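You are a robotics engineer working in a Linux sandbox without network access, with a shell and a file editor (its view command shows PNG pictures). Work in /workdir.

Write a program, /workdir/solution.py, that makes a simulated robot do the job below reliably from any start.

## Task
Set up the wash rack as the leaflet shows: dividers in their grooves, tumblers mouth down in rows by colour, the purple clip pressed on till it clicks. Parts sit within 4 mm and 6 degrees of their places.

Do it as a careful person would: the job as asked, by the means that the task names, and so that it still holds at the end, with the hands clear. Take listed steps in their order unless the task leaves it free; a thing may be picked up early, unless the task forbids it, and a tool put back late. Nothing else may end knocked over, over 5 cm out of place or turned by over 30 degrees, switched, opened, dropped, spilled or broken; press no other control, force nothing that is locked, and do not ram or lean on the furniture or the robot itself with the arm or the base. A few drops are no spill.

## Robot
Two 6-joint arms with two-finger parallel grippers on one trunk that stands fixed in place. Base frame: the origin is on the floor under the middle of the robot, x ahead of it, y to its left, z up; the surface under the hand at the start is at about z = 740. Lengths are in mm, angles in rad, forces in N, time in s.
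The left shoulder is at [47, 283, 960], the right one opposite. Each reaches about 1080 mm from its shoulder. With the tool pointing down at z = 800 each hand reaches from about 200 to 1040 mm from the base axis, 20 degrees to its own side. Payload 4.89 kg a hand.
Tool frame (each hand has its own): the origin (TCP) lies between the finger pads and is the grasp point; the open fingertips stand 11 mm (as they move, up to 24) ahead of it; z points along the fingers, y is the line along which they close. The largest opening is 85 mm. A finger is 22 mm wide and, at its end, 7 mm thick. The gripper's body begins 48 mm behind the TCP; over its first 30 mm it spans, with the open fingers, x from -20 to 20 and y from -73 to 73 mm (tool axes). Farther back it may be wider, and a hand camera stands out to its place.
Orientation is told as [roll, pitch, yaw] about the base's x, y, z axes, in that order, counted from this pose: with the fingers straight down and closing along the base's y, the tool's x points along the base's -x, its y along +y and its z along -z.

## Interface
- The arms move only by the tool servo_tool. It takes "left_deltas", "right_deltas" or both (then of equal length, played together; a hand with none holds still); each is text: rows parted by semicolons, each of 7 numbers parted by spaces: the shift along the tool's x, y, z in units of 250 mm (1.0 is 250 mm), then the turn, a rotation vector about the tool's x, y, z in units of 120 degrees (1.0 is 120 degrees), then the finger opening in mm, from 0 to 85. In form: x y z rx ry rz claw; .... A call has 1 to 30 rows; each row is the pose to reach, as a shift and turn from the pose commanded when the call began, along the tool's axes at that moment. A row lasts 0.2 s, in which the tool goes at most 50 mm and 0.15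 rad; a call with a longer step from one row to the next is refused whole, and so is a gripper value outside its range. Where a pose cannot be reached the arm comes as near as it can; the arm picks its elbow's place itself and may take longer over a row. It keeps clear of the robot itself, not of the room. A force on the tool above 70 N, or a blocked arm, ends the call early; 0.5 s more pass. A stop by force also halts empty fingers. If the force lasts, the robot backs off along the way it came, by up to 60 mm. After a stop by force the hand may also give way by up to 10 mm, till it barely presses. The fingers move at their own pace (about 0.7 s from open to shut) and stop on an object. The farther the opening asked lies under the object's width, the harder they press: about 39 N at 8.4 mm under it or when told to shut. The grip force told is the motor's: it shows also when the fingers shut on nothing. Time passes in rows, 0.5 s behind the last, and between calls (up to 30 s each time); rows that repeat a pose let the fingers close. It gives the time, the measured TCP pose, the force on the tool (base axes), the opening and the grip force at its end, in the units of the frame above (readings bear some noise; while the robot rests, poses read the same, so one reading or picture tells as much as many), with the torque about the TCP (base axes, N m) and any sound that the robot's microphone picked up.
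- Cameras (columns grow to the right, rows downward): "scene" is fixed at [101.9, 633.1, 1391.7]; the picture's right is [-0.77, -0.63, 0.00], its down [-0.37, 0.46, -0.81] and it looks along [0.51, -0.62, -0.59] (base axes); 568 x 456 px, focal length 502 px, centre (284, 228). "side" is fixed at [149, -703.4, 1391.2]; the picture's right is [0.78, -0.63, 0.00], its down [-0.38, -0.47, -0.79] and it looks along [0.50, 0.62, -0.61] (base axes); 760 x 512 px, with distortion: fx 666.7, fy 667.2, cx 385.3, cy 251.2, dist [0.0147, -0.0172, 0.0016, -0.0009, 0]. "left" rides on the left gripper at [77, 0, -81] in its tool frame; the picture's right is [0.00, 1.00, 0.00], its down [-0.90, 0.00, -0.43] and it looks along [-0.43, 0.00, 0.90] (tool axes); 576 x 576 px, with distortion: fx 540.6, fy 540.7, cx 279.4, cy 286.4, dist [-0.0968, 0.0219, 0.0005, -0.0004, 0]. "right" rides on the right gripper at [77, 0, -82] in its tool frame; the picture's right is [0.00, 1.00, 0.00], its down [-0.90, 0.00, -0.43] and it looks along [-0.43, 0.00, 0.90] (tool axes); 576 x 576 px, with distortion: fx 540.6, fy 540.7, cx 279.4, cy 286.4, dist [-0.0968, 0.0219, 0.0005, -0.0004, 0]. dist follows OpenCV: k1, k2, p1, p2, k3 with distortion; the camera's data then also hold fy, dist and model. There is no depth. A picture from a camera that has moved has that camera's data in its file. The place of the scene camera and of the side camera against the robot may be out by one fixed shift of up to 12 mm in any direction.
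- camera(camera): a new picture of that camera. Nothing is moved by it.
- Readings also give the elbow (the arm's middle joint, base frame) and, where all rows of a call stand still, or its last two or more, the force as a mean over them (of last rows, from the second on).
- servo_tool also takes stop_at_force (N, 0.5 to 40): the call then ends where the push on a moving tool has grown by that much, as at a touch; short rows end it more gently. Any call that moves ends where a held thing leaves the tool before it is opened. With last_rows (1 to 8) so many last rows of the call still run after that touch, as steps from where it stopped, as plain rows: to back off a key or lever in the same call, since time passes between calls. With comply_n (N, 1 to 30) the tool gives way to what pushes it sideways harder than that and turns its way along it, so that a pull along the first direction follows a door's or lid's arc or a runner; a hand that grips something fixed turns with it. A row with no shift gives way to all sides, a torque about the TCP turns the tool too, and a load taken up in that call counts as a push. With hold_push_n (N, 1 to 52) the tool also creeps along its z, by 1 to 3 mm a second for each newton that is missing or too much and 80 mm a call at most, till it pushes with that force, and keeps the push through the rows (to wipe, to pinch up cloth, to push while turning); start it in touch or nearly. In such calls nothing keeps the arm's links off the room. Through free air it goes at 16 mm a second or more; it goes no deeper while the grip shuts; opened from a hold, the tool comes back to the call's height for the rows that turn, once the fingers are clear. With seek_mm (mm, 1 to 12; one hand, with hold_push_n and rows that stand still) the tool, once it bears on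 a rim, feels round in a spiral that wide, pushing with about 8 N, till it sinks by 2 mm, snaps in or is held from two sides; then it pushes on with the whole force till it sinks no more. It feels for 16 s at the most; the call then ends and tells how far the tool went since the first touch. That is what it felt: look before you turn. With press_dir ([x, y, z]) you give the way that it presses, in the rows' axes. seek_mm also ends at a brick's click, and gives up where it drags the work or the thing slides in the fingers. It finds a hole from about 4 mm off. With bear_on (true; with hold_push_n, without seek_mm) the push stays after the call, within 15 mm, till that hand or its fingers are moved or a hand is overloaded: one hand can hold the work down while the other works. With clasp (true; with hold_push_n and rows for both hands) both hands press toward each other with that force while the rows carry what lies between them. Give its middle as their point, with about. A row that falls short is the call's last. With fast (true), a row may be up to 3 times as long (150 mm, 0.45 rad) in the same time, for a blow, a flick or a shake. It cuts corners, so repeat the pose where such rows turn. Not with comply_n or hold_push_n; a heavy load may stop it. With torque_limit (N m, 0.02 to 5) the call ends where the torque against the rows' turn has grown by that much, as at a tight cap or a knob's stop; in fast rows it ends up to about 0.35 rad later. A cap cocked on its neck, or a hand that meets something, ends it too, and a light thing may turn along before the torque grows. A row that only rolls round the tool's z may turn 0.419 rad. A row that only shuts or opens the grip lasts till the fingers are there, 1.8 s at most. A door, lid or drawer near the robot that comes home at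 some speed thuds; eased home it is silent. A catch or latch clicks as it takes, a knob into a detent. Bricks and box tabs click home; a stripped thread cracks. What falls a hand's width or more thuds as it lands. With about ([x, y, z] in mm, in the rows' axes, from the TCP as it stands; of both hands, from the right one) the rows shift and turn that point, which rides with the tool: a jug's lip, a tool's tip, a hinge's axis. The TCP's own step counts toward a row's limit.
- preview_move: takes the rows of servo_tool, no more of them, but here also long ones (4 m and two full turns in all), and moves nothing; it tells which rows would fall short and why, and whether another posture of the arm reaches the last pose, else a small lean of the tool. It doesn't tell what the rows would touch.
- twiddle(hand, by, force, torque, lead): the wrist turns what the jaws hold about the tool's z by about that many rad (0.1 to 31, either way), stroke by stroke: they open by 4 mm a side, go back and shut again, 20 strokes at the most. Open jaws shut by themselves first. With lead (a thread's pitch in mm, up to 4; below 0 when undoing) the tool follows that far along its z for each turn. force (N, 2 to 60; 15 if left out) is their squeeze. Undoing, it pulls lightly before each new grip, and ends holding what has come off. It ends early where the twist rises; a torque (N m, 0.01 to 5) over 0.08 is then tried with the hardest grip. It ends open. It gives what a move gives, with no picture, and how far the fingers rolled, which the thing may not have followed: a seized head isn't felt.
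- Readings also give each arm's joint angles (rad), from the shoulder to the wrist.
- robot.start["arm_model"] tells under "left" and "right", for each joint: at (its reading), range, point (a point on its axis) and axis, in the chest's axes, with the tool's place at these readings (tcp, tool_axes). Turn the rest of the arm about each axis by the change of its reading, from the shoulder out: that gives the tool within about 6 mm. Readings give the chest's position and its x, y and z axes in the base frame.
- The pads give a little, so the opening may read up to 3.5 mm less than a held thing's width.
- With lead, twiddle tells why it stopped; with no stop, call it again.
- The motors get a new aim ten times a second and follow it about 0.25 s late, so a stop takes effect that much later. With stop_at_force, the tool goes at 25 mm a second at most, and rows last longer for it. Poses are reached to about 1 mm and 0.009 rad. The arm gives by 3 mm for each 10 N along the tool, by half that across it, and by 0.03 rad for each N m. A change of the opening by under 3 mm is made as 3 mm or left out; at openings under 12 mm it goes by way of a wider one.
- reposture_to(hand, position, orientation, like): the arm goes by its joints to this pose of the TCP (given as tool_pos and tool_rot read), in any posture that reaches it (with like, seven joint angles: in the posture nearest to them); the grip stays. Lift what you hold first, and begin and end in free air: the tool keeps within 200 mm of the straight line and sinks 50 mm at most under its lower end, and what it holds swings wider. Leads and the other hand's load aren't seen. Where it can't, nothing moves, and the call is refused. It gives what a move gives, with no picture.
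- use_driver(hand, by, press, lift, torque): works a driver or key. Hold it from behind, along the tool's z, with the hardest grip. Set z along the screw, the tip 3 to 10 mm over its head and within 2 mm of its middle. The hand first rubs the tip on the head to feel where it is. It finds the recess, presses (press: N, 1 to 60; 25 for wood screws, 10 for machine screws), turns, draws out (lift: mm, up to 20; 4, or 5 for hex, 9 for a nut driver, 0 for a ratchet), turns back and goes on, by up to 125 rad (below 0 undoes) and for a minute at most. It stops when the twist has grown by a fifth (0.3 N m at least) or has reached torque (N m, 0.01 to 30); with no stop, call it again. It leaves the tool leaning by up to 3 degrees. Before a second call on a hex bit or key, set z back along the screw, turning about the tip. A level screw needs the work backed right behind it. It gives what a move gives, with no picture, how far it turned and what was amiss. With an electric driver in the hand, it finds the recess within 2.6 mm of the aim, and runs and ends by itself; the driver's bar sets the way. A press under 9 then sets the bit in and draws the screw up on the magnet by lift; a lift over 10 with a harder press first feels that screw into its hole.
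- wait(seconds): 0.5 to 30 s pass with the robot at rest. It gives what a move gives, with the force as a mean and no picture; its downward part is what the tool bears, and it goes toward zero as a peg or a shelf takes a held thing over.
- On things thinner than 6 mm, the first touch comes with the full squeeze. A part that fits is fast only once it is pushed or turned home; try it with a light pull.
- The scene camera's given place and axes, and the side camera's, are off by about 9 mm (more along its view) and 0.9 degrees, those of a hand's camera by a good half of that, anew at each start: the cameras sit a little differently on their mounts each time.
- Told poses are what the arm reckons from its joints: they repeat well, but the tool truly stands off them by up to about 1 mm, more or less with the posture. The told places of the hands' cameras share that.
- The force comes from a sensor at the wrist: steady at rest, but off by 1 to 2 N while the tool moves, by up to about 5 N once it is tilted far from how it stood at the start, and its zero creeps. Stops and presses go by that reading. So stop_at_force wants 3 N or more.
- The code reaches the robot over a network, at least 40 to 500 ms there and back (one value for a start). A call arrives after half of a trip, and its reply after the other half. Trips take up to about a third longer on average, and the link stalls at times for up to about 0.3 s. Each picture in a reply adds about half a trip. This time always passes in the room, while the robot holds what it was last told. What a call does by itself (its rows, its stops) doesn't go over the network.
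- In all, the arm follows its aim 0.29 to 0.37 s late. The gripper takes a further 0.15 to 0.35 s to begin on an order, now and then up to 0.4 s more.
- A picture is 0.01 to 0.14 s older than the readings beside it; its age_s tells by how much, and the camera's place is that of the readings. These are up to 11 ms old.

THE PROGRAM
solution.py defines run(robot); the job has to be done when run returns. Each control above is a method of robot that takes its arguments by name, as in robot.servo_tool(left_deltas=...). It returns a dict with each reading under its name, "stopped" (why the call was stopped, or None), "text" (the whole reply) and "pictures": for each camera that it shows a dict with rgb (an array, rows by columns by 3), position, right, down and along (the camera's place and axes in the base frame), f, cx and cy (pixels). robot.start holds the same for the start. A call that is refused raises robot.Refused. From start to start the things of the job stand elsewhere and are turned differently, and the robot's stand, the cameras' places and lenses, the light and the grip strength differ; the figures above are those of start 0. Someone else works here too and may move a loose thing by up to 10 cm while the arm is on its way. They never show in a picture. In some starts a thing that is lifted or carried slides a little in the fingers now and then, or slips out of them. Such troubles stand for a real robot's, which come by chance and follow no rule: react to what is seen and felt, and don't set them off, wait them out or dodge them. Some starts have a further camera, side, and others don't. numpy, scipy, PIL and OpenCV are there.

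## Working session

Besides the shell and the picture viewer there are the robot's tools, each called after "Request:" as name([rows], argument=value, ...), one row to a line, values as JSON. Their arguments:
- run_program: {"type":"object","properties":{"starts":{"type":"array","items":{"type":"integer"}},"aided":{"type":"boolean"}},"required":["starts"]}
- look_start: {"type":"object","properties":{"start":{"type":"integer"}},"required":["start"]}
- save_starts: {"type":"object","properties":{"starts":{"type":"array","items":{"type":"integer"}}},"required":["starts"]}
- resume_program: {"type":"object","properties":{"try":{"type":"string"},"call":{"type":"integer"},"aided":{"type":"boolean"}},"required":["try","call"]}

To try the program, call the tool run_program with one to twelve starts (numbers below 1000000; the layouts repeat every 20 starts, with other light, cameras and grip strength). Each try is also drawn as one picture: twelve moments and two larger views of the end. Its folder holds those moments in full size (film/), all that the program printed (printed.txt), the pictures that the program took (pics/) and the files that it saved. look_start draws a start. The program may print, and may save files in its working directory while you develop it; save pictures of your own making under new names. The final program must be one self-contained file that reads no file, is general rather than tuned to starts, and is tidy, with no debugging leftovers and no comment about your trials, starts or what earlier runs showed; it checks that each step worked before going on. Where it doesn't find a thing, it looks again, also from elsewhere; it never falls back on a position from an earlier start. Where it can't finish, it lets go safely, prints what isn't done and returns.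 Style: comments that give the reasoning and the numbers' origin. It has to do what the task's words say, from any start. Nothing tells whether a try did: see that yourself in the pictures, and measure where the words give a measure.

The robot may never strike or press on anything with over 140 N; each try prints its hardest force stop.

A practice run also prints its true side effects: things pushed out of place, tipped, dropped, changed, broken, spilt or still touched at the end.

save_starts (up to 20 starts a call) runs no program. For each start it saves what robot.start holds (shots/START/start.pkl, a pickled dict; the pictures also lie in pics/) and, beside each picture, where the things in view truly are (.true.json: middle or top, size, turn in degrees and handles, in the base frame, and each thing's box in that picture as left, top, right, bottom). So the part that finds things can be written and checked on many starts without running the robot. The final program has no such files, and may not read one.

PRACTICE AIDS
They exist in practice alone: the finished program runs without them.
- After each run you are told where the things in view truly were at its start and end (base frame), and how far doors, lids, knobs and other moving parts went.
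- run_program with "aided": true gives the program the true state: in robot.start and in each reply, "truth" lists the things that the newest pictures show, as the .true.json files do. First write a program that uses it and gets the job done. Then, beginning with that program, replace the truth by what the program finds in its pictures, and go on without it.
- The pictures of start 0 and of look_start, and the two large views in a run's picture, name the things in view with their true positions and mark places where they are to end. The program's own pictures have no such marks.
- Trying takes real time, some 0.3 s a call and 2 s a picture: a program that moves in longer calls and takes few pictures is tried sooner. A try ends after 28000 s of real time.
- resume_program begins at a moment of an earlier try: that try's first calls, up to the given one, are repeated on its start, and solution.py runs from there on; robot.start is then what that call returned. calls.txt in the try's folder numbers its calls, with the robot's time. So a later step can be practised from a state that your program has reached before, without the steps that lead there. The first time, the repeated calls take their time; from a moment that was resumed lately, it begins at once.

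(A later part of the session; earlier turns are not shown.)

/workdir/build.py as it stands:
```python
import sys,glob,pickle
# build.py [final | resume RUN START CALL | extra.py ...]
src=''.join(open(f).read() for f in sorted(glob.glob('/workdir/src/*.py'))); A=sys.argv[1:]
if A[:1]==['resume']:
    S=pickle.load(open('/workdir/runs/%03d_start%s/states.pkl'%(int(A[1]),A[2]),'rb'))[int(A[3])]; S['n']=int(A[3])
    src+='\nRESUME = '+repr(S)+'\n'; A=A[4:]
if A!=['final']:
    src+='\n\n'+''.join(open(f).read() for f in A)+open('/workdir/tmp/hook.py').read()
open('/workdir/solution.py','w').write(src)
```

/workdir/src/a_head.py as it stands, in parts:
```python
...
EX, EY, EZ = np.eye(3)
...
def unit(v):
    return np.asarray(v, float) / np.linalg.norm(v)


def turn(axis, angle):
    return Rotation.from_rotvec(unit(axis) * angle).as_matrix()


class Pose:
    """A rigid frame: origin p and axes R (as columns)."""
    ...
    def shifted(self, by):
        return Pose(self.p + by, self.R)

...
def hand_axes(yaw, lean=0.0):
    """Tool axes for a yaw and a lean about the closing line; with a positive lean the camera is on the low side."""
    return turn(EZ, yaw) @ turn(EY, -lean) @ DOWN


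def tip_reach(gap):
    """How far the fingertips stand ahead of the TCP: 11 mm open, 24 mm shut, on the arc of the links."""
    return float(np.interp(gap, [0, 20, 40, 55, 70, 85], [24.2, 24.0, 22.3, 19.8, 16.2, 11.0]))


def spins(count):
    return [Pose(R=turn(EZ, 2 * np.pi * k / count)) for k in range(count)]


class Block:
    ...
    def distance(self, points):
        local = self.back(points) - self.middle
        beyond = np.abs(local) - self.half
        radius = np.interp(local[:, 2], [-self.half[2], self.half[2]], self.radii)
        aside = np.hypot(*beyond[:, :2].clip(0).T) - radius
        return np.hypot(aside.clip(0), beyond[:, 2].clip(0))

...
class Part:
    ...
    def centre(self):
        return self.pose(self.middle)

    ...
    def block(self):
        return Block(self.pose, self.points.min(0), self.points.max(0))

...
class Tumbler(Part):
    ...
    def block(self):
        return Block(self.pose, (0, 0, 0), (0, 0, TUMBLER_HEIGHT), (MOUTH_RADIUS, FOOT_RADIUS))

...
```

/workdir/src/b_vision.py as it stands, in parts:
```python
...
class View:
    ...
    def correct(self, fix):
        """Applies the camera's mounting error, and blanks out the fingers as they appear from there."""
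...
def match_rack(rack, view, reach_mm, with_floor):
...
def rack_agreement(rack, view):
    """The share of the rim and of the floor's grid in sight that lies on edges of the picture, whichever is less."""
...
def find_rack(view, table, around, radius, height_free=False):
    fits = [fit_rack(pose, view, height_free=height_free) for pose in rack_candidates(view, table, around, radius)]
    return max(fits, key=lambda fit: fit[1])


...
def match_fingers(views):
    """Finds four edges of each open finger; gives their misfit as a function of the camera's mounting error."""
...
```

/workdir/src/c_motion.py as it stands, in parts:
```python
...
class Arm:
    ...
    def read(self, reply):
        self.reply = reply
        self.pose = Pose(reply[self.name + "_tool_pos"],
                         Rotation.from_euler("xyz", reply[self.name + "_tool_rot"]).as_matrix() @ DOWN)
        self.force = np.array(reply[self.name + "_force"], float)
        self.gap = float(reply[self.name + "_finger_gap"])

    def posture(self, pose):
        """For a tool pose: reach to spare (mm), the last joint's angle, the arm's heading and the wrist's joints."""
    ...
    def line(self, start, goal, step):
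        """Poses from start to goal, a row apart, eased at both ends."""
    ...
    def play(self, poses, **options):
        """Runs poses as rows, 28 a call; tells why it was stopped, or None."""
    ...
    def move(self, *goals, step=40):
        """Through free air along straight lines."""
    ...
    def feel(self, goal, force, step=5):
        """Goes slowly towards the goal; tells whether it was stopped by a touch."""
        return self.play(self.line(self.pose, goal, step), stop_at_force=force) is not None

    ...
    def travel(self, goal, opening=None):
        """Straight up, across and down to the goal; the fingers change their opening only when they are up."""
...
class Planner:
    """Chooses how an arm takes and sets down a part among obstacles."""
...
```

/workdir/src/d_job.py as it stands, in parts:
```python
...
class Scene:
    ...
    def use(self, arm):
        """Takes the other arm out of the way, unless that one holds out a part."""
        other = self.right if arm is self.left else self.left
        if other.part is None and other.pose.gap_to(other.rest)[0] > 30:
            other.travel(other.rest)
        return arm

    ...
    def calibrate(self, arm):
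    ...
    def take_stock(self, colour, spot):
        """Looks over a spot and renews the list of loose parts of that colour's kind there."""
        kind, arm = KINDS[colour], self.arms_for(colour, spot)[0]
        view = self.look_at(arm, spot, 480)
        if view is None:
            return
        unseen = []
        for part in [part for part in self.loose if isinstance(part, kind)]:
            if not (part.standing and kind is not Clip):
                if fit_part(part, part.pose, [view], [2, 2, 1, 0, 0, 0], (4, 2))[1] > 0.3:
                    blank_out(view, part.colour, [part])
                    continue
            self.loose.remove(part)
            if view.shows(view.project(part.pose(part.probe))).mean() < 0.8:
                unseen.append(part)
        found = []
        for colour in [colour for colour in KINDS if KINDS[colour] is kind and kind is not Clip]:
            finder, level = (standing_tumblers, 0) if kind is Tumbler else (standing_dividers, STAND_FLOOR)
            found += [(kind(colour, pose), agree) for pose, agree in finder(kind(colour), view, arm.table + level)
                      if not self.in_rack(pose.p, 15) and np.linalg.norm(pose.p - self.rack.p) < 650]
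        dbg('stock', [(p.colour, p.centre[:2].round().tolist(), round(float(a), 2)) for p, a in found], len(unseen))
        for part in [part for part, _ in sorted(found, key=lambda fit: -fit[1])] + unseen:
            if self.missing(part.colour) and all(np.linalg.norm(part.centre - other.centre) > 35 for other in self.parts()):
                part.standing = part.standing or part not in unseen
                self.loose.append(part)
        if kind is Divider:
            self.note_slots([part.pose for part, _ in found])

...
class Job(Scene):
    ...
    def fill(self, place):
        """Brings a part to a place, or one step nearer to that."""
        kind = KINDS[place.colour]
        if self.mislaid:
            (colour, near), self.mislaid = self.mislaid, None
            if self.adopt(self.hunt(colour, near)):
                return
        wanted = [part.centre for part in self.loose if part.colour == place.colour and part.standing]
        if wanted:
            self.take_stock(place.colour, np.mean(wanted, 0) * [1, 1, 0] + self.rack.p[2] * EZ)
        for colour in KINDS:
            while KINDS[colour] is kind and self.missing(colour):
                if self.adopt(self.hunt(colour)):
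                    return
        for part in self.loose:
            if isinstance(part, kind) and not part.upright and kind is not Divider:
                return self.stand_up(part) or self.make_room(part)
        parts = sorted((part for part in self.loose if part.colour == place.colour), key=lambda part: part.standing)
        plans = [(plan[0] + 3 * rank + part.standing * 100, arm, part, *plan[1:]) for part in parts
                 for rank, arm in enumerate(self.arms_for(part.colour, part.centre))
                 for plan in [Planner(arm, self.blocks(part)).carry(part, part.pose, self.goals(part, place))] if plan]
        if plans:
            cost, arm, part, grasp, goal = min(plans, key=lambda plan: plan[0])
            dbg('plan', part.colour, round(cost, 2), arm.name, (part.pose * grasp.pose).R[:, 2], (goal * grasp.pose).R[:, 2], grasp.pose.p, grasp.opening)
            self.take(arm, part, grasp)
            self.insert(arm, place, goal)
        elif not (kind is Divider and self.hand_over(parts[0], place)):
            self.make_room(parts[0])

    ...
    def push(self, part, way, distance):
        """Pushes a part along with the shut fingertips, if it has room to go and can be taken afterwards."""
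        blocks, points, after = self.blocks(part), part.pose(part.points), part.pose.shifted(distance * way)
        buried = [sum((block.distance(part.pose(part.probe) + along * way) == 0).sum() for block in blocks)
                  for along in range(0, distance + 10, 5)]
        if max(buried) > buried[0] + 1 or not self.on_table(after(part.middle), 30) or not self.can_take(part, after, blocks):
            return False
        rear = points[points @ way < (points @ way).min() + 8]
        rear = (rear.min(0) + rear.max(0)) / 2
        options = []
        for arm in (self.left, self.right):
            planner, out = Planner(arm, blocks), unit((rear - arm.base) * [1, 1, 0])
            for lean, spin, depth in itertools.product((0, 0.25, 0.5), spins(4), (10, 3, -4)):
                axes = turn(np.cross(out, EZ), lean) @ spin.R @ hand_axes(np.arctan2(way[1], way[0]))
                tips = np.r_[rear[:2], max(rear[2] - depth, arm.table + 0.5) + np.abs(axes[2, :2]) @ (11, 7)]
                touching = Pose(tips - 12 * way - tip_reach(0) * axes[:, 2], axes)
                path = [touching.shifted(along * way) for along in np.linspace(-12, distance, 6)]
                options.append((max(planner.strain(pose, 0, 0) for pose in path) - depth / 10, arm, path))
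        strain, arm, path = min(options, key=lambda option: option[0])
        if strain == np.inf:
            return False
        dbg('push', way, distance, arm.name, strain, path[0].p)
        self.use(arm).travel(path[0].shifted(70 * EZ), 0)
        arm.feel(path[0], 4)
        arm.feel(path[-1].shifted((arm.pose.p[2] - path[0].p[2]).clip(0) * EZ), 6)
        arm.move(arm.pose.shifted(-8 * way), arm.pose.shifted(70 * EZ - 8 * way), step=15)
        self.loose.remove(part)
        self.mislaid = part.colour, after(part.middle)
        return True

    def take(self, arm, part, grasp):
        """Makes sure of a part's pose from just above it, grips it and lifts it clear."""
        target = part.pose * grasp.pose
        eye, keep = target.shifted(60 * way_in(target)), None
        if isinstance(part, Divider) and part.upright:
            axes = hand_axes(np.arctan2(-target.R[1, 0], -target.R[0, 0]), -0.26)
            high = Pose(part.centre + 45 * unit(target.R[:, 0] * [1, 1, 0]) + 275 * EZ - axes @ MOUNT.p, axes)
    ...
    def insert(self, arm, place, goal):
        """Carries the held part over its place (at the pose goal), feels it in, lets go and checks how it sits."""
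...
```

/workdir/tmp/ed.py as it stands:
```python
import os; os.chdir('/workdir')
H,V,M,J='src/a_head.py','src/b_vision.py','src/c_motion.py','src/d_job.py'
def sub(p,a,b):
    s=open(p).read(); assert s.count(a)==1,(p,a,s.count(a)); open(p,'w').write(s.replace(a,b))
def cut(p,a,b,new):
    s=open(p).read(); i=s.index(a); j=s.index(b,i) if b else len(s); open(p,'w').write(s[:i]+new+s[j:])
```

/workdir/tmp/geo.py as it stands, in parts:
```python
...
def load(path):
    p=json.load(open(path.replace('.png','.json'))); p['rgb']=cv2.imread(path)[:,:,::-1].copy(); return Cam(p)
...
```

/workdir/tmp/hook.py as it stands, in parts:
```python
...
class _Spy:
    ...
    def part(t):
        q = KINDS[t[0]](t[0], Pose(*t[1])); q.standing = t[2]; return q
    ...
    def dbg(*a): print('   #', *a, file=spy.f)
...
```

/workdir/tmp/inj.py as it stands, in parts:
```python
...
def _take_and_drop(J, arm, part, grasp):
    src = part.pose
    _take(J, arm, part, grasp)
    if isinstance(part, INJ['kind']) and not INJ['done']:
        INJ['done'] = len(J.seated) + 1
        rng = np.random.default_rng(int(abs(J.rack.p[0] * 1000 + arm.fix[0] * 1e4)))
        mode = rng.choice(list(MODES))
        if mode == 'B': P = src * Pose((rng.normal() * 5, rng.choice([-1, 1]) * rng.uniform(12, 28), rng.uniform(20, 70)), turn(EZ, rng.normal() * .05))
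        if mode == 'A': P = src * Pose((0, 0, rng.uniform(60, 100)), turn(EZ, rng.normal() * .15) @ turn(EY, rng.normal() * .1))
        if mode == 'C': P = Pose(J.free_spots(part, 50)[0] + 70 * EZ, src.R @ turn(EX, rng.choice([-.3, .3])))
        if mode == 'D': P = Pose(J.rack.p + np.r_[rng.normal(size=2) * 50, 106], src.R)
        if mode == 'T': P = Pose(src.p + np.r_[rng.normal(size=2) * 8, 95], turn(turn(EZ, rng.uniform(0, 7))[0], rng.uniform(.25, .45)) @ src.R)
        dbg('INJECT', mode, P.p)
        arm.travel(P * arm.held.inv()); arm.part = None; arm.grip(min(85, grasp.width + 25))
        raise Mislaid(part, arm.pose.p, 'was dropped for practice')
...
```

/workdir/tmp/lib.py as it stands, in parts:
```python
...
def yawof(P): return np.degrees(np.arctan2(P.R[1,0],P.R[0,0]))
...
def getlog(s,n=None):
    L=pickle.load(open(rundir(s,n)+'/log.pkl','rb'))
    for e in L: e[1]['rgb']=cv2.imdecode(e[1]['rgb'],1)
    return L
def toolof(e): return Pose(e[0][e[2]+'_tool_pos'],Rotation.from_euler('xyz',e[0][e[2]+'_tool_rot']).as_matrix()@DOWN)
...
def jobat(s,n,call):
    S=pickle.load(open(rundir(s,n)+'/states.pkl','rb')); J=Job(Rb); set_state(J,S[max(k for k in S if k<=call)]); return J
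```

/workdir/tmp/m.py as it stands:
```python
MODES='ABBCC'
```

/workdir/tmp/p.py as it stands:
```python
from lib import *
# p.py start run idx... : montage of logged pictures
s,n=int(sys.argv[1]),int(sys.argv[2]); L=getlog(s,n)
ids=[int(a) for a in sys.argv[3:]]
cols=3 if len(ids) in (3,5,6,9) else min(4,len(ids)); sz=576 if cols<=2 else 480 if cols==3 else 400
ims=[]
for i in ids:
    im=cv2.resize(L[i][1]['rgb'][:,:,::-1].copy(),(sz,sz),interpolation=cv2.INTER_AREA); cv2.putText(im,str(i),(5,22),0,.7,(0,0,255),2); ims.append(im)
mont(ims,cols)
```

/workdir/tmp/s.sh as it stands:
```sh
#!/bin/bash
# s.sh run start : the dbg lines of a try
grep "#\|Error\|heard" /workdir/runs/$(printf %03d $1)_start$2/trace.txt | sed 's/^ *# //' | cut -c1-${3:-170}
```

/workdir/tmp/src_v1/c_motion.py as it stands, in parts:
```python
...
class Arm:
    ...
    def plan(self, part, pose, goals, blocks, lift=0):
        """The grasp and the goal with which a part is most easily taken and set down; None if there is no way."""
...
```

View /workdir/tmp/a.png

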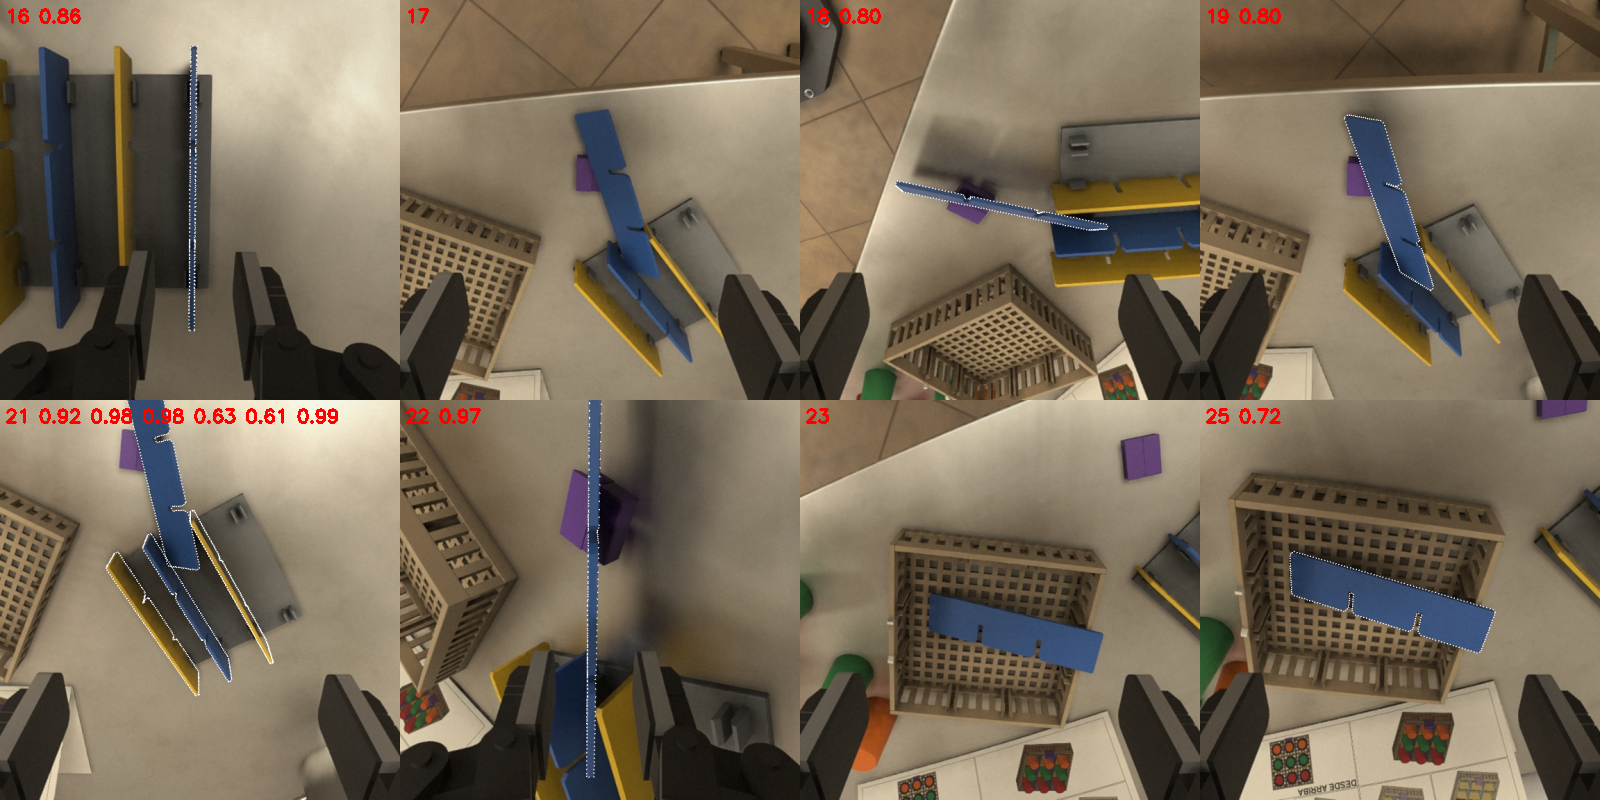

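```bash
cd /workdir && python - <<'E'
import sys; sys.path.insert(0,'/workdir/tmp')
from ed import *
cut(J,"        parts = sorted((part for part in self.loose if part.colour == place.colour), key","                 for rank, arm",'''        # A part that has strayed goes first: it may lie in the others' way.
        parts = [part for part in self.loose if part.colour == place.colour]
        parts = [part for part in parts if not part.standing] or parts
        plans = [(plan[0] + 3 * rank, arm, part, *plan[1:]) for part in parts
''')
cut(J,"        rear = points[points @ way","        self.loose.remove(part)\n        self.mislaid = part.colour, after",'''        rear = points[points @ way < (points @ way).min() + 8]
        rear = (rear.min(0) + rear.max(0)) / 2 - 12 * way
        # Behind its rear end; a flat part with no room there is pressed on and dragged, as the pads grip better than it.
        holds = [(rear - depth * EZ, False, -depth / 10) for depth in (10, 3, -4)]
        if np.ptp(points[:, 2]) < 20:
            holds.append((np.r_[part.centre[:2], points[:, 2].max() + 2], True, 3))
        options = []
        for arm in (self.left, self.right):
            planner, out = Planner(arm, blocks), unit((rear - arm.base) * [1, 1, 0])
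            for lean, spin, (tips, drags, cost) in itertools.product((0, 0.25, 0.5), spins(4), holds):
                axes = turn(np.cross(out, EZ), lean) @ spin.R @ hand_axes(np.arctan2(way[1], way[0]))
                tips = np.r_[tips[:2], max(tips[2], arm.table + 0.5) + np.abs(axes[2, :2]) @ (11, 7)]
                start = Pose(tips - tip_reach(0) * axes[:, 2], axes)
                path = [start.shifted(along * way) for along in np.linspace(0 if drags else -12, distance, 6)]
                options.append((cost + max(planner.strain(pose, 0, 0) for pose in path), arm, path, drags))
        strain, arm, path, drags = min(options, key=lambda option: option[0])
        if strain == np.inf:
            return False
        dbg('push', way, distance, arm.name, strain, path[0].p, drags)
        self.use(arm).travel(path[0].shifted(60 * EZ), 0)
        arm.feel(path[0].shifted(-15 * drags * EZ), 4)
        end = arm.pose.shifted(path[-1].p - path[0].p)
        if drags:
            arm.play([arm.pose] * 4 + arm.line(arm.pose, end, 5), hold_push_n=8, press_dir=(-arm.pose.R[2]).tolist())
        else:
            arm.feel(end, 6)
            arm.move(arm.pose.shifted(-8 * way))
        arm.move(arm.pose.shifted(60 * EZ), step=15)
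''')
s=open('tmp/inj.py').read()
s=s.replace("        if mode == 'D'","""        if mode == 'F':
            far = max(J.slots, key=lambda q: q.p[1]); o = far.R[:, 1] * np.sign(far.R[1, 1])
            P = Pose(far.p + 50 * o + 50 * EZ, turn(far.R[:, 0] * np.sign(np.cross(EZ, o) @ far.R[:, 0]), .5) @ src.R)
        if mode == 'L': P = src * Pose((rng.normal() * 5, rng.choice([-1, 1]) * 22, 30), turn(EX, rng.choice([-1, 1]) * .35))
        if mode == 'D'""").replace("P = Pose(J.rack.p + np.r_[rng.normal(size=2) * 50, 106], src.R)","P = Pose(J.rack.p + np.r_[rng.normal(size=2) * 30, 106], turn(EZ, rng.normal() * .4) @ src.R)")
open('tmp/inj.py','w').write(s)
E
echo "MODES='FFLLD'" > tmp/m.py; python build.py tmp/inj.py tmp/m.py && python -c "import solution"
```

```text
(no output)
```

Request:
run_program(starts=[1,2,3,4,5,7,8,9,10,11])

```text
start 1: the program ran to its end; ended at 245 s after 125 calls; force stops 0; side effects: none; picture: runs/016_start1/film.png
truly, at the start (base frame, mm): 
truly, at the end (base frame, mm): 
Trying again: the left camera could not be calibrated on the rack
Trying again: the blue divider was dropped for practice
Trying again: the blue divider slipped out of the hand
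Not done: blue divider, yellow divider, yellow divider, purple clip, red tumbler, red tumbler, red tumbler, green tumbler, green tumbler, green tumbler, orange tumbler, orange tumbler, orange tumbler, the clip's click

start 2: the program ran to its end; ended at 199 s after 82 calls; force stops 0; side effects: none; picture: runs/016_start2/film.png
truly, at the start (base frame, mm): 
truly, at the end (base frame, mm): 
Trying again: the blue divider was dropped for practice
Not done: blue divider, yellow divider, yellow divider, purple clip, red tumbler, red tumbler, red tumbler, green tumbler, green tumbler, green tumbler, orange tumbler, orange tumbler, orange tumbler, the clip's click

start 3: the program ran to its end; ended at 169 s after 81 calls; force stops 0; side effects: none; picture: runs/016_start3/film.png
truly, at the start (base frame, mm): 
truly, at the end (base frame, mm): 
Trying again: the blue divider was dropped for practice
Not done: blue divider, yellow divider, yellow divider, purple clip, red tumbler, red tumbler, red tumbler, green tumbler, green tumbler, green tumbler, orange tumbler, orange tumbler, orange tumbler, the clip's click

start 4: the program ran to its end; ended at 159 s after 89 calls; force stops 0; side effects: none; picture: runs/016_start4/film.png
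truly, at the start (base frame, mm): 
truly, at the end (base frame, mm): 
Trying again: the blue divider slipped out of the hand
Trying again: the blue divider was dropped for practice
Not done: blue divider, yellow divider, yellow divider, purple clip, red tumbler, red tumbler, red tumbler, green tumbler, green tumbler, green tumbler, orange tumbler, orange tumbler, orange tumbler, the clip's click

start 5: the program ran to its end; ended at 138 s after 80 calls; force stops 0; side effects: none; picture: runs/016_start5/film.png
truly, at the start (base frame, mm): 
truly, at the end (base frame, mm): 
Trying again: the blue divider was dropped for practice
Not done: blue divider, yellow divider, yellow divider, purple clip, red tumbler, red tumbler, red tumbler, green tumbler, green tumbler, green tumbler, orange tumbler, orange tumbler, orange tumbler, the clip's click

start 7: the program ran to its end; ended at 167 s after 82 calls; force stops 0; side effects: none; picture: runs/016_start7/film.png
truly, at the start (base frame, mm): 
truly, at the end (base frame, mm): 
Trying again: the blue divider was dropped for practice
Not done: blue divider, yellow divider, yellow divider, purple clip, red tumbler, red tumbler, red tumbler, green tumbler, green tumbler, green tumbler, orange tumbler, orange tumbler, orange tumbler, the clip's click

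start 8: the program ran to its end; ended at 348 s after 141 calls; force stops 0; side effects: none; picture: runs/016_start8/film.png
truly, at the start (base frame, mm): 
truly, at the end (base frame, mm): 
Trying again: the blue divider was dropped for practice
Trying again: the right hand was stopped in row 2 (right hand): the arm was blocked (forearm on something outside); the commanded pose is now the measured one
Trying again: the right hand fell short of its goal
Trying again: the right hand fell short of its goal
Trying again: the right hand was stopped in row 2 (right hand): the arm was blocked (forearm on something outside); the commanded pose is now the measured one
Trying again: the right hand was stopped in row 2 (right hand): the arm was blocked (forearm on something outside); the commanded pose is now the measured one
Trying again: the right hand was stopped in row 2 (right hand): the arm was blocked (forearm on something outside); the commanded pose is now the measured one
Not done: blue divider, yellow divider, yellow divider, purple clip, red tumbler, red tumbler, red tumbler, green tumbler, green tumbler, green tumbler, orange tumbler, orange tumbler, orange tumbler, the clip's click

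start 9: the program ran to its end; ended at 219 s after 102 calls; force stops 0; side effects: none; picture: runs/016_start9/film.png
truly, at the start (base frame, mm): 
truly, at the end (base frame, mm): 
Trying again: the blue divider slipped out of the hand
Trying again: the blue divider was dropped for practice
Not done: blue divider, yellow divider, yellow divider, purple clip, red tumbler, red tumbler, red tumbler, green tumbler, green tumbler, green tumbler, orange tumbler, orange tumbler, orange tumbler, the clip's click

start 10: the program ran to its end; ended at 222 s after 97 calls; force stops 0; side effects: none; picture: runs/016_start10/film.png
truly, at the start (base frame, mm): 
truly, at the end (base frame, mm): 
Trying again: the blue divider was dropped for practice
Not done: blue divider, yellow divider, yellow divider, purple clip, red tumbler, red tumbler, red tumbler, green tumbler, green tumbler, green tumbler, orange tumbler, orange tumbler, orange tumbler, the clip's click

start 11: the program ran to its end; ended at 141 s after 74 calls; force stops 0; side effects: none; picture: runs/016_start11/film.png
truly, at the start (base frame, mm): 
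truly, at the end (base frame, mm): 
Trying again: the blue divider was dropped for practice
Not done: blue divider, yellow divider, yellow divider, purple clip, red tumbler, red tumbler, red tumbler, green tumbler, green tumbler, green tumbler, orange tumbler, orange tumbler, orange tumbler, the clip's click
```

```bash
cd /workdir; for s in 1 2 3 4 5 7 8 9 10 11; do echo "== $s"; tmp/s.sh 16 $s 130 | grep -v "^rack\|^cal\|^nubs\|^stock\|^hunt" | sed -n '/INJECT/,$p' | sed 's/array//g' | grep -v practice; done
```

```text
== 1
INJECT D [732.96 -25.27 844.3 ]
locate (([696.71, -19.27, 781.9 ]), ([-0.35, -0.94,  0.01]), ([ 0.71,  0.61, -0.35])) 0.7731520815632965
hand over left 6.244481856367027 [88.  15.3 26. ] 70.0 1.8194620646752622 [ 0.    0.   46.16]
aim [ 0.23 -0.64 -0.95] 0.96
81 151.1 servo l [737.8, 3.7, 968.5] [-0.787, -0.009, 0.002] F [-0.3, 0.4, 1.1] gap 40.8 0.0  ['heard: thud', 'stopped in row 25 (
TROUBLE the blue divider slipped out of the hand
locate (([ 627.93, -131.18,  773.8 ]), ([-0.21, -0.88, -0.43]), ([-0.97,  0.07, -0.21])) 0.9240196078431373
hand over right 11.126066341843925 [-75.03  20.02  26.  ] 61.0 1.9937811499813296 [ 0.    0.   46.16]
aim [ 0.59 -0.55 -1.03] 0.84
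aim [-1.24 -0.32  1.05] 0.84
seat (0, 0, 0) [-0.85  0.12  0.52]
placed blue [-0.79 -0.07 -0.2 ] 0.88
== 2
INJECT D [635.22 -34.38 845.65]
locate (([633.12, -65.15, 777.47]), ([ 0.26, -0.95, -0.16]), ([-0.91, -0.32,  0.26])) 0.7731601731601732
hand over left 5.68339616442907 [-58.   10.3  26. ] 70.0 2.3998050051741173 [15.    0.   46.16]
aim [ 0.27 -0.11 -1.18] 0.92
aim [-0.76  1.29  1.03] 0.78
seat (0, 0, 0) [-0.33  0.25  1.11]
placed blue [-0.94  0.    0.98] 0.98
== 3
INJECT D [805.1   17.26 845.  ]
locate (([818.71,  47.38, 781.27]), ([-0.31,  0.93,  0.19]), ([-0.95, -0.03, -0.31])) 0.800476947535771
hand over left 5.749309796476348 [58.  18.6 26. ] 70.0 2.3896047057393273 [-15.     0.    46.16]
aim [ 0.28  0.14 -0.56] 0.92
aim [0.28 0.59 0.71] 0.84
seat (0, 0, 0) [-0.09  0.05 -0.37]
placed blue [-0.15  0.    0.66] 0.93
== 4
INJECT D [723.44  62.29 845.23]
locate (([721.16,  49.89, 771.46]), ([ 0.  , -0.01,  1.  ]), ([0.98, 0.21, 0.  ])) 0.8492366412213741
plan blue 0.2 left [-0. -0. -1.] [ 0.  0. -1.] [ 0.    0.   46.16] 28
aim [ 0.41  0.13 -0.18] 0.95
seat (0, 0, 0) [-0.1  -0.51 -0.22]
placed blue [-0.11  0.27 -1.03] 0.9
== 5
INJECT D [693.49 191.41 845.46]
locate (([690.12, 194.76, 807.01]), ([-0.39,  0.01,  0.92]), ([ 0.63, -0.68, -0.39])) 0.8579654510556622
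plan blue 2.78 left [-0.09  0.12 -0.99] [ 0.16 -0.19 -0.97] [-20.98   0.    45.41] 28
aim [ 0.08 -0.31  0.11] 0.97
seat (0, 0, 0) [-0.06  0.53 51.93]
seat (2.5, 0, 0) [2.88 0.08 2.83]
placed blue [ 1.72 -0.1  -0.96] 0.93
== 7
INJECT D [800.48 112.47 844.11]
locate (([795.41, 135.38, 778.62]), ([-0.31, -0.95,  0.02]), ([ 0.95, -0.09, -0.31])) 0.8177697189483227
hand over left 8.748053315898552 [54.97 11.72 26.  ] 70.0 2.4826338332507154 [-15.     0.    46.16]
aim [-0.03 -0.29 -0.29] 0.96
aim [-1.66 -0.15  1.16] 0.59
seat (0, 0, 0) [-0.31  0.49  5.9 ]
placed blue [-1.35  0.3  -0.22] 0.84
== 8
INJECT D [753.49  44.22 844.9 ]
locate (([759.85,  25.62, 789.72]), ([0.33, 0.84, 0.43]), ([ 0.9 , -0.28,  0.33])) 0.8830128205128205
plan blue 14.06 right [ 0.41  0.8  -0.43] [ 0.  0. -1.] [82.    0.   46.16] 28
aim [0.   0.66 0.21] 0.82
TROUBLE the right hand was stopped in row 2 (right hand): the arm was blocked (forearm on something outside); the commanded pose i
plan blue 14.01 right [ 0.4   0.81 -0.43] [ 0.  0. -1.] [82.    0.   46.16] 28
aim [-0.13 -0.7   0.11] 0.78
TROUBLE the right hand fell short of its goal
plan blue 13.92 right [ 0.4   0.81 -0.43] [ 0.  0. -1.] [82.    0.   46.16] 28
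aim [0.14 0.42 0.02] 0.82
TROUBLE the right hand fell short of its goal
plan blue 13.96 right [ 0.4   0.81 -0.43] [ 0.  0. -1.] [82.    0.   46.16] 28
aim [-0.45 -0.14  0.17] 0.84
TROUBLE the right hand was stopped in row 2 (right hand): the arm was blocked (forearm on something outside); the commanded pose i
plan blue 13.97 right [ 0.4   0.81 -0.43] [ 0.  0. -1.] [82.    0.   46.16] 28
aim [ 0.22 -0.8   0.01] 0.79
TROUBLE the right hand was stopped in row 2 (right hand): the arm was blocked (forearm on something outside); the commanded pose i
plan blue 13.87 right [ 0.39  0.81 -0.43] [ 0.  0. -1.] [82.    0.   46.16] 28
aim [ 0.02  1.05 -0.15] 0.84
TROUBLE the right hand was stopped in row 2 (right hand): the arm was blocked (forearm on something outside); the commanded pose i
plan blue 13.99 right [ 0.4   0.81 -0.43] [ 0.  0. -1.] [82.    0.   46.16] 28
aim [0.16 0.07 0.09] 0.85
seat (0, 0, 0) [ 0.19 -0.19 -0.63]
placed blue [ 0.19 -0.01 -0.14] 0.96
== 9
INJECT D [ 773.63 -108.55  844.02]
locate (([ 767.95, -126.11,  782.48]), ([-0.3 , -0.93,  0.21]), ([-0.68,  0.67, -0.3 ])) 0.9066241021548284
hand over left 4.872211326943157 [-58.   18.6  26. ] 70.0 2.379853484938877 [15.    0.   46.16]
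aim [ 0.79 -0.77 -0.52] 0.86
aim [ 2.75  1.15 -0.58] 0.84
seat (0, 0, 0) [-0.43 -0.29 51.66]
seat (2.5, 0, 0) [-2.71  0.1   1.46]
placed blue [0.01 0.39 0.43] 0.88
== 10
INJECT L [788.08 345.21 775.86]
locate (([789.78, 338.29, 762.47]), ([-0.  ,  0.81,  0.59]), ([ 0.98,  0.22, -0.  ])) 0.8042780748663102
locate (([792.47, 315.42, 771.84]), ([ 0.  , -0.12,  0.99]), ([-0.97, -0.22,  0.  ])) 0.9113756613756614
push [-0.98 -0.22  0.  ] 35 left 1.0199278906322733 [911.  365.7 790.4] False
locate (([755.29, 330.76, 762.95]), ([-0. ,  0.8,  0.6]), ([ 0.98,  0.22, -0.  ])) 0.8565928777670837
plan blue 13.59 left [ 0.07  0.81 -0.59] [ 0.23 -0.09 -0.97] [-87.98   0.    55.41] 28
aim [ 0.17 -0.15 -0.07] 0.96
seat (0, 0, 0) [ 0.35 -0.19  6.02]
placed blue [ 0.98 -0.23 -0.86] 0.85
== 11
INJECT L [758.91 429.92 774.86]
locate (([762.05, 426.49, 765.  ]), ([ 0., -0.,  1.]), ([-0.96, -0.29,  0.  ])) 0.9836683417085427
plan blue 0.13 left [ 0. -0. -1.] [ 0.  0. -1.] [ 0.    0.   46.16] 28
aim [-0.16  0.12 -0.14] 0.97
seat (0, 0, 0) [-0.14  0.48 -0.4 ]
placed blue [-0.43  0.23 -0.12] 0.91
```

```bash
cd /workdir; grep -B7 -A3 -m1 "TROUBLE the right hand was" runs/016_start8/trace.txt | cut -c1-250; ls runs/016_start8 runs/016_start8/film; head -24 runs/016_start1/trace.txt | cut -c1-120 | grep "PIC\|#"
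```

```text
   # plan blue 14.06 right [ 0.41  0.8  -0.43] [ 0.  0. -1.] [82.    0.   46.16] 28
57 121.4 servo l [449.9, 500.1, 1100.0] [0.007, -0.005, -0.002] F [0.8, 0.9, 0.3] gap 85.1 0.0  
58 128.0 servo r [806.1, -98.5, 897.4] [-1.023, 0.107, 2.73] F [-1.6, -0.4, 0.0] gap 28.1 0.1  
59 130.0 servo r [839.1, -62.4, 860.8] [-1.099, 0.34, 2.838] F [-1.4, 0.1, -1.2] gap 28.1 0.0  ['the right forearm leant on something, up to 16 N']
60 PIC 22 right
   # aim [0.   0.66 0.21] 0.82
61 132.9 servo r [839.1, -54.6, 874.4] [-1.103, 0.354, 2.841] F [-1.6, -0.2, -2.0] gap 28.1 0.1  ['the right forearm leant on something, up to 75 N', 'hardest press of base, trunk or arm so far: 73 N', 'stops so far: 1', 'stopped in row 2 (right hand
   # TROUBLE the right hand was stopped in row 2 (right hand): the arm was blocked (forearm on something outside); the commanded pose is now the measured one
   = STATE 61
62 139.7 servo r [494.7, -447.6, 1074.1] [0.091, -0.099, 0.349] F [-0.3, 0.8, 1.1] gap 28.1 0.0  ['hardest press of base, trunk or arm so far: 73 N', 'stops so far: 1']
63 141.7 servo r [449.8, -499.7, 1099.9] [0.0, 0.0, 0.0] F [-0.2, 0.1, 0.1] gap 28.1 0.1  ['hardest press of base, trunk or arm so far: 73 N', 'stops so far: 1']
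runs/016_start8:
calls.txt
film
film.png
fits.pkl
log.pkl
pics
printed.txt
solution.py
states.pkl
trace.txt

runs/016_start8/film:
00_0s.png
01_19s.png
02_48s.png
03_69s.png
04_87s.png
05_105s.png
06_140s.png
07_167s.png
08_199s.png
09_241s.png
10_300s.png
11_348s.png
3 PIC 0 right
6 PIC 1 left
8 PIC 2 left
   # rack [708.3    8.18 736.87] 0.3663619744058501
10 PIC 3 left
12 PIC 4 left
   # rack [708.27   9.9  735.89] 0.8520408163265306
14 PIC 5 left
16 PIC 6 left
18 PIC 7 left
20 PIC 8 left
   # TROUBLE the left camera could not be calibrated on the rack
```

View /workdir/runs/016_start8/film.png

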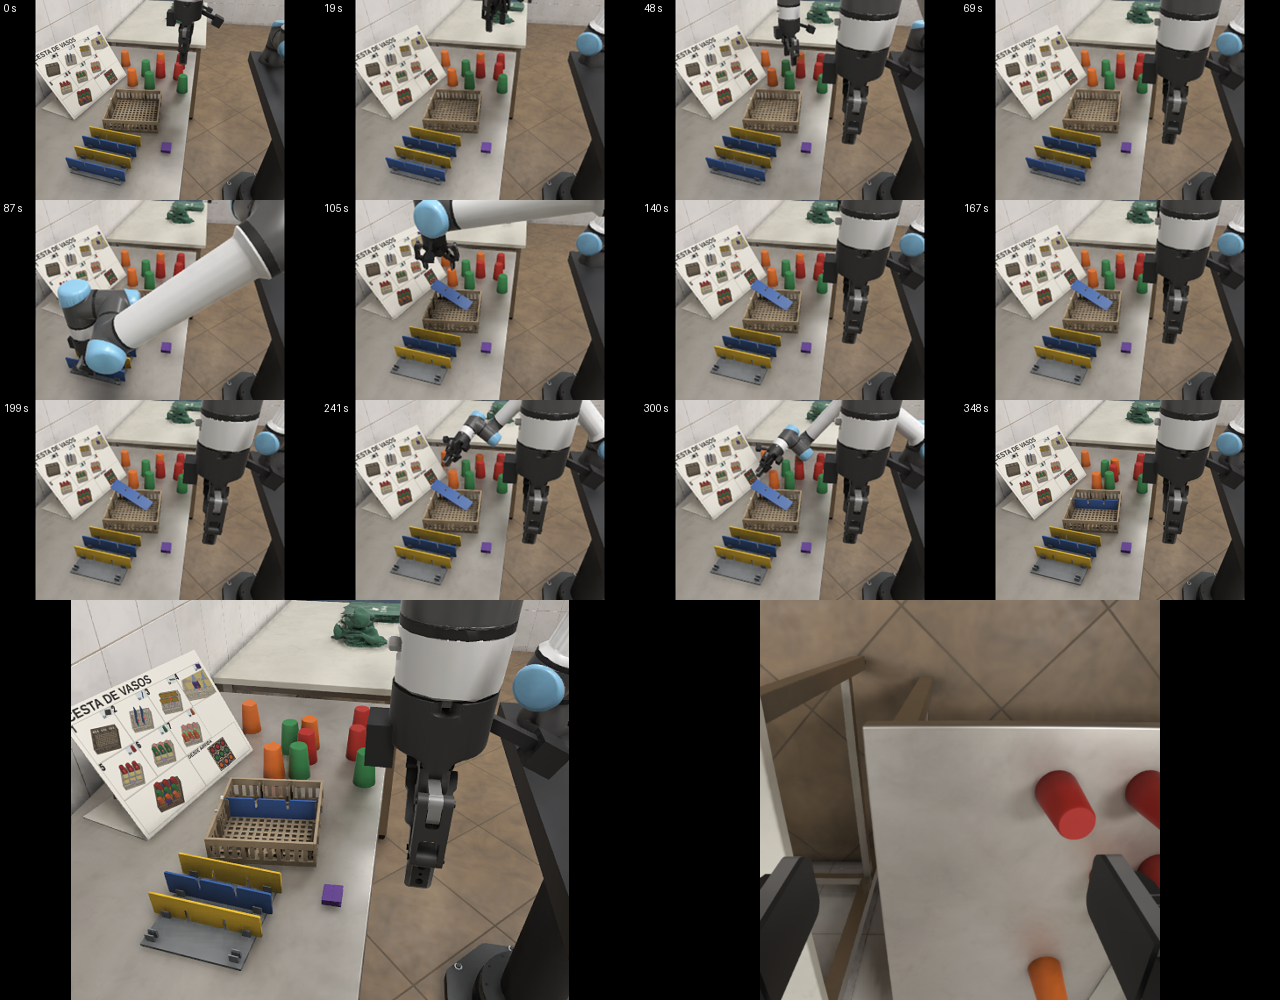

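```bash
cd /workdir/tmp; cat > t23.py <<'E'
from lib import *
L=getlog(8,16); e=L[22][0]; J=jobat(8,16,58); A=J.right
P=toolof(L[22]); print(P.p,A.posture(P)); print(e['right_joint angles'],e['right_elbow'])
am=pickle.load(open(glob.glob('/workdir/shots/*/start.pkl')[0],'rb'))['arm_model']['right']; print({k:np.array(v) for k,v in am.items()})
q=np.array(e['right_joint angles'])-am['at']; T=Pose()
for k in range(len(q)):
    p,a=np.array(am['point'][k],float),np.array(am['axis'][k],float); print(k,T(p)+[0,0,960],T.R@a)
    if np.any(a): T=T*Pose(p,turn(a,q[k]))*Pose(-p)
print([(p.colour,p.centre[:2].round()) for p in J.loose])
for p in J.loose: print(p.block().distance(A.posture(P)[3]).round(),end='')
E
python t23.py
```

```text
[839.1 -62.4 860.8] (np.float64(113.37276279671815), np.float64(2.5975221517149047), np.float64(0.04226248144977898), array([[ 739.66, -257.14,  964.49],
       [ 670.32, -260.07,  892.49],
       [ 675.98, -393.95,  892.49]]))
[0.042, 1.007, 0.0, 1.419, 3.229, 0.665, -2.597] [418.1, -398.0, 1186.8]
{'at': array([-0.05, -0.01,  0.  ,  1.87,  1.86,  1.57, -0.05]), 'range': array([[-2.97,  2.97],
       [-1.66,  1.95],
       [ 0.  ,  0.  ],
       [ 0.03,  2.86],
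       [-1.15,  4.76],
       [-2.97,  2.97],
       [-3.05,  3.05]]), 'point': array([[  60. , -420. ,    0. ],
       [  67.2, -282.2,    0. ],
       [  67.2, -282.2,    0. ],
       [  58.1, -412.9,  425. ],
       [ 432.9, -432.4,  312. ],
       [ 439.5, -305.6,  312. ],
       [ 539.4, -310.8,  212. ]]), 'axis': array([[ 0.  ,  0.  ,  1.  ],
       [ 0.05,  1.  ,  0.  ],
       [ 0.  ,  0.  ,  0.  ],
       [ 0.05,  1.  ,  0.  ],
       [-0.05, -1.  ,  0.  ],
       [-1.  ,  0.05,  0.  ],
       [-0.  ,  0.  , -1.  ]]), 'slides': array([False, False, False, False, False, False, False]), 'tcp': array([ 539.4, -310.8,   69.9]), 'tool_axes': array([[-1.,  0.,  0.],
       [ 0.,  1.,  0.],
       [-0.,  0., -1.]])}
0 [  60. -420.  960.] [0. 0. 1.]
1 [  54.21 -282.13  960.  ] [-0.04  1.    0.  ]
2 [  54.21 -282.13  960.  ] [0. 0. 0.]
3 [ 418.64 -397.91 1187.1 ] [-0.04  1.   -0.  ]
4 [ 675.57 -387.04  891.31] [ 0.04 -1.   -0.  ]
5 [ 670.22 -260.18  891.3 ] [-0.69 -0.03 -0.72]
6 [ 780.68 -176.77  920.44] [ 0.41  0.8  -0.43]
[('red', array([ 578., -365.])), ('red', array([ 577., -244.])), ('red', array([ 677., -248.])), ('green', array([ 711., -121.])), ('orange', array([ 695., -354.])), ('orange', array([ 910., -344.])), ('orange', array([ 807., -139.])), ('green', array([ 542., -122.])), ('green', array([ 759., -245.])), ('yellow', array([762., 371.])), ('yellow', array([753., 272.])), ('blue', array([751., 322.]))]
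[222. 136. 105.][199. 100. 172.][146.  68. 142.][182. 140. 262.][163. 101.  71.][220. 242. 228.][181. 175. 274.][259. 180. 290.][140.  96. 163.][648. 642. 774.][552. 543. 675.][600. 593. 724.]
```

```bash
cd /workdir/tmp; grep "PIC\|#" ../runs/016_start1/trace.txt | sed -n 12,28p | cut -c1-120; cat > t17.py <<'E'
from lib import *
L=getlog(1,16); nt=View(L[1][1]).neutral; print(nt,View(L[0][1]).neutral,View(L[10][1]).neutral)
for ids in ((7,8,5,6),):
    vs=[View(L[i][1],nt,gap=85) for i in ids]
    rack=Pose([708.3,9.9,735.9],turn(EZ,np.radians(36.3)))
    fix,_=match_fingers(vs); print(fix)
    for v in vs[1:]:
        v.correct(fix); own,agree=find_rack(v,rack.p[2],rack.p,20,True); print(own.p,yawof(own),agree)
        m=match_rack(own,v,1.5,True); print('   ',m[3].sum(),m[4].sum(),(~m[3]).sum(),(~m[4]).sum())
    rack=own
    c=calibrate(vs,rack); print(c and (c[0],c[1].p),[rack_agreement(c[1] if c else own,v) for v in vs])
E
python t17.py; python p.py 1 16 1 2 4 5 6 7 8 11
```

```text
   # TROUBLE the left camera could not be calibrated on the rack
23 PIC 9 right
26 PIC 10 left
28 PIC 11 left
   # rack [707.72   8.26 737.32] 0.8826530612244898
30 PIC 12 left
32 PIC 13 left
34 PIC 14 left
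36 PIC 15 left
   # cal left [-1.11 -2.91 -6.19 -5.92  7.89 -5.76] [711.26  12.3  738.71]
   # nubs [ 0.2  -0.04  2.28  0.44]
39 PIC 16 right
41 PIC 17 right
43 PIC 18 right
45 PIC 19 right
   # cal right [ 0.23 -7.19  2.54 -2.12  5.26 -3.72] [712.31  11.4  738.3 ]
47 PIC 20 right
[ 0.09 -0.18] [ 0.03 -0.12] [ 0.09 -0.18]
[-0.25 -2.13 -6.43  1.48  0.49 -6.1 ]
[709.67  14.09 737.34] 62.003205875915825 0.936046511627907
    165 172 438 528
[708.81  11.08 737.5 ] 62.04386811256939 0.7948717948717948
    167 195 463 540
[712.09  10.11 737.98] 62.01841326988181 0.9137055837563451
    187 197 471 540
None [np.float64(0.029850746268656716), np.float64(0.06470588235294118), np.float64(0.2168421052631579), np.float64(0.9137055837563451)]
```

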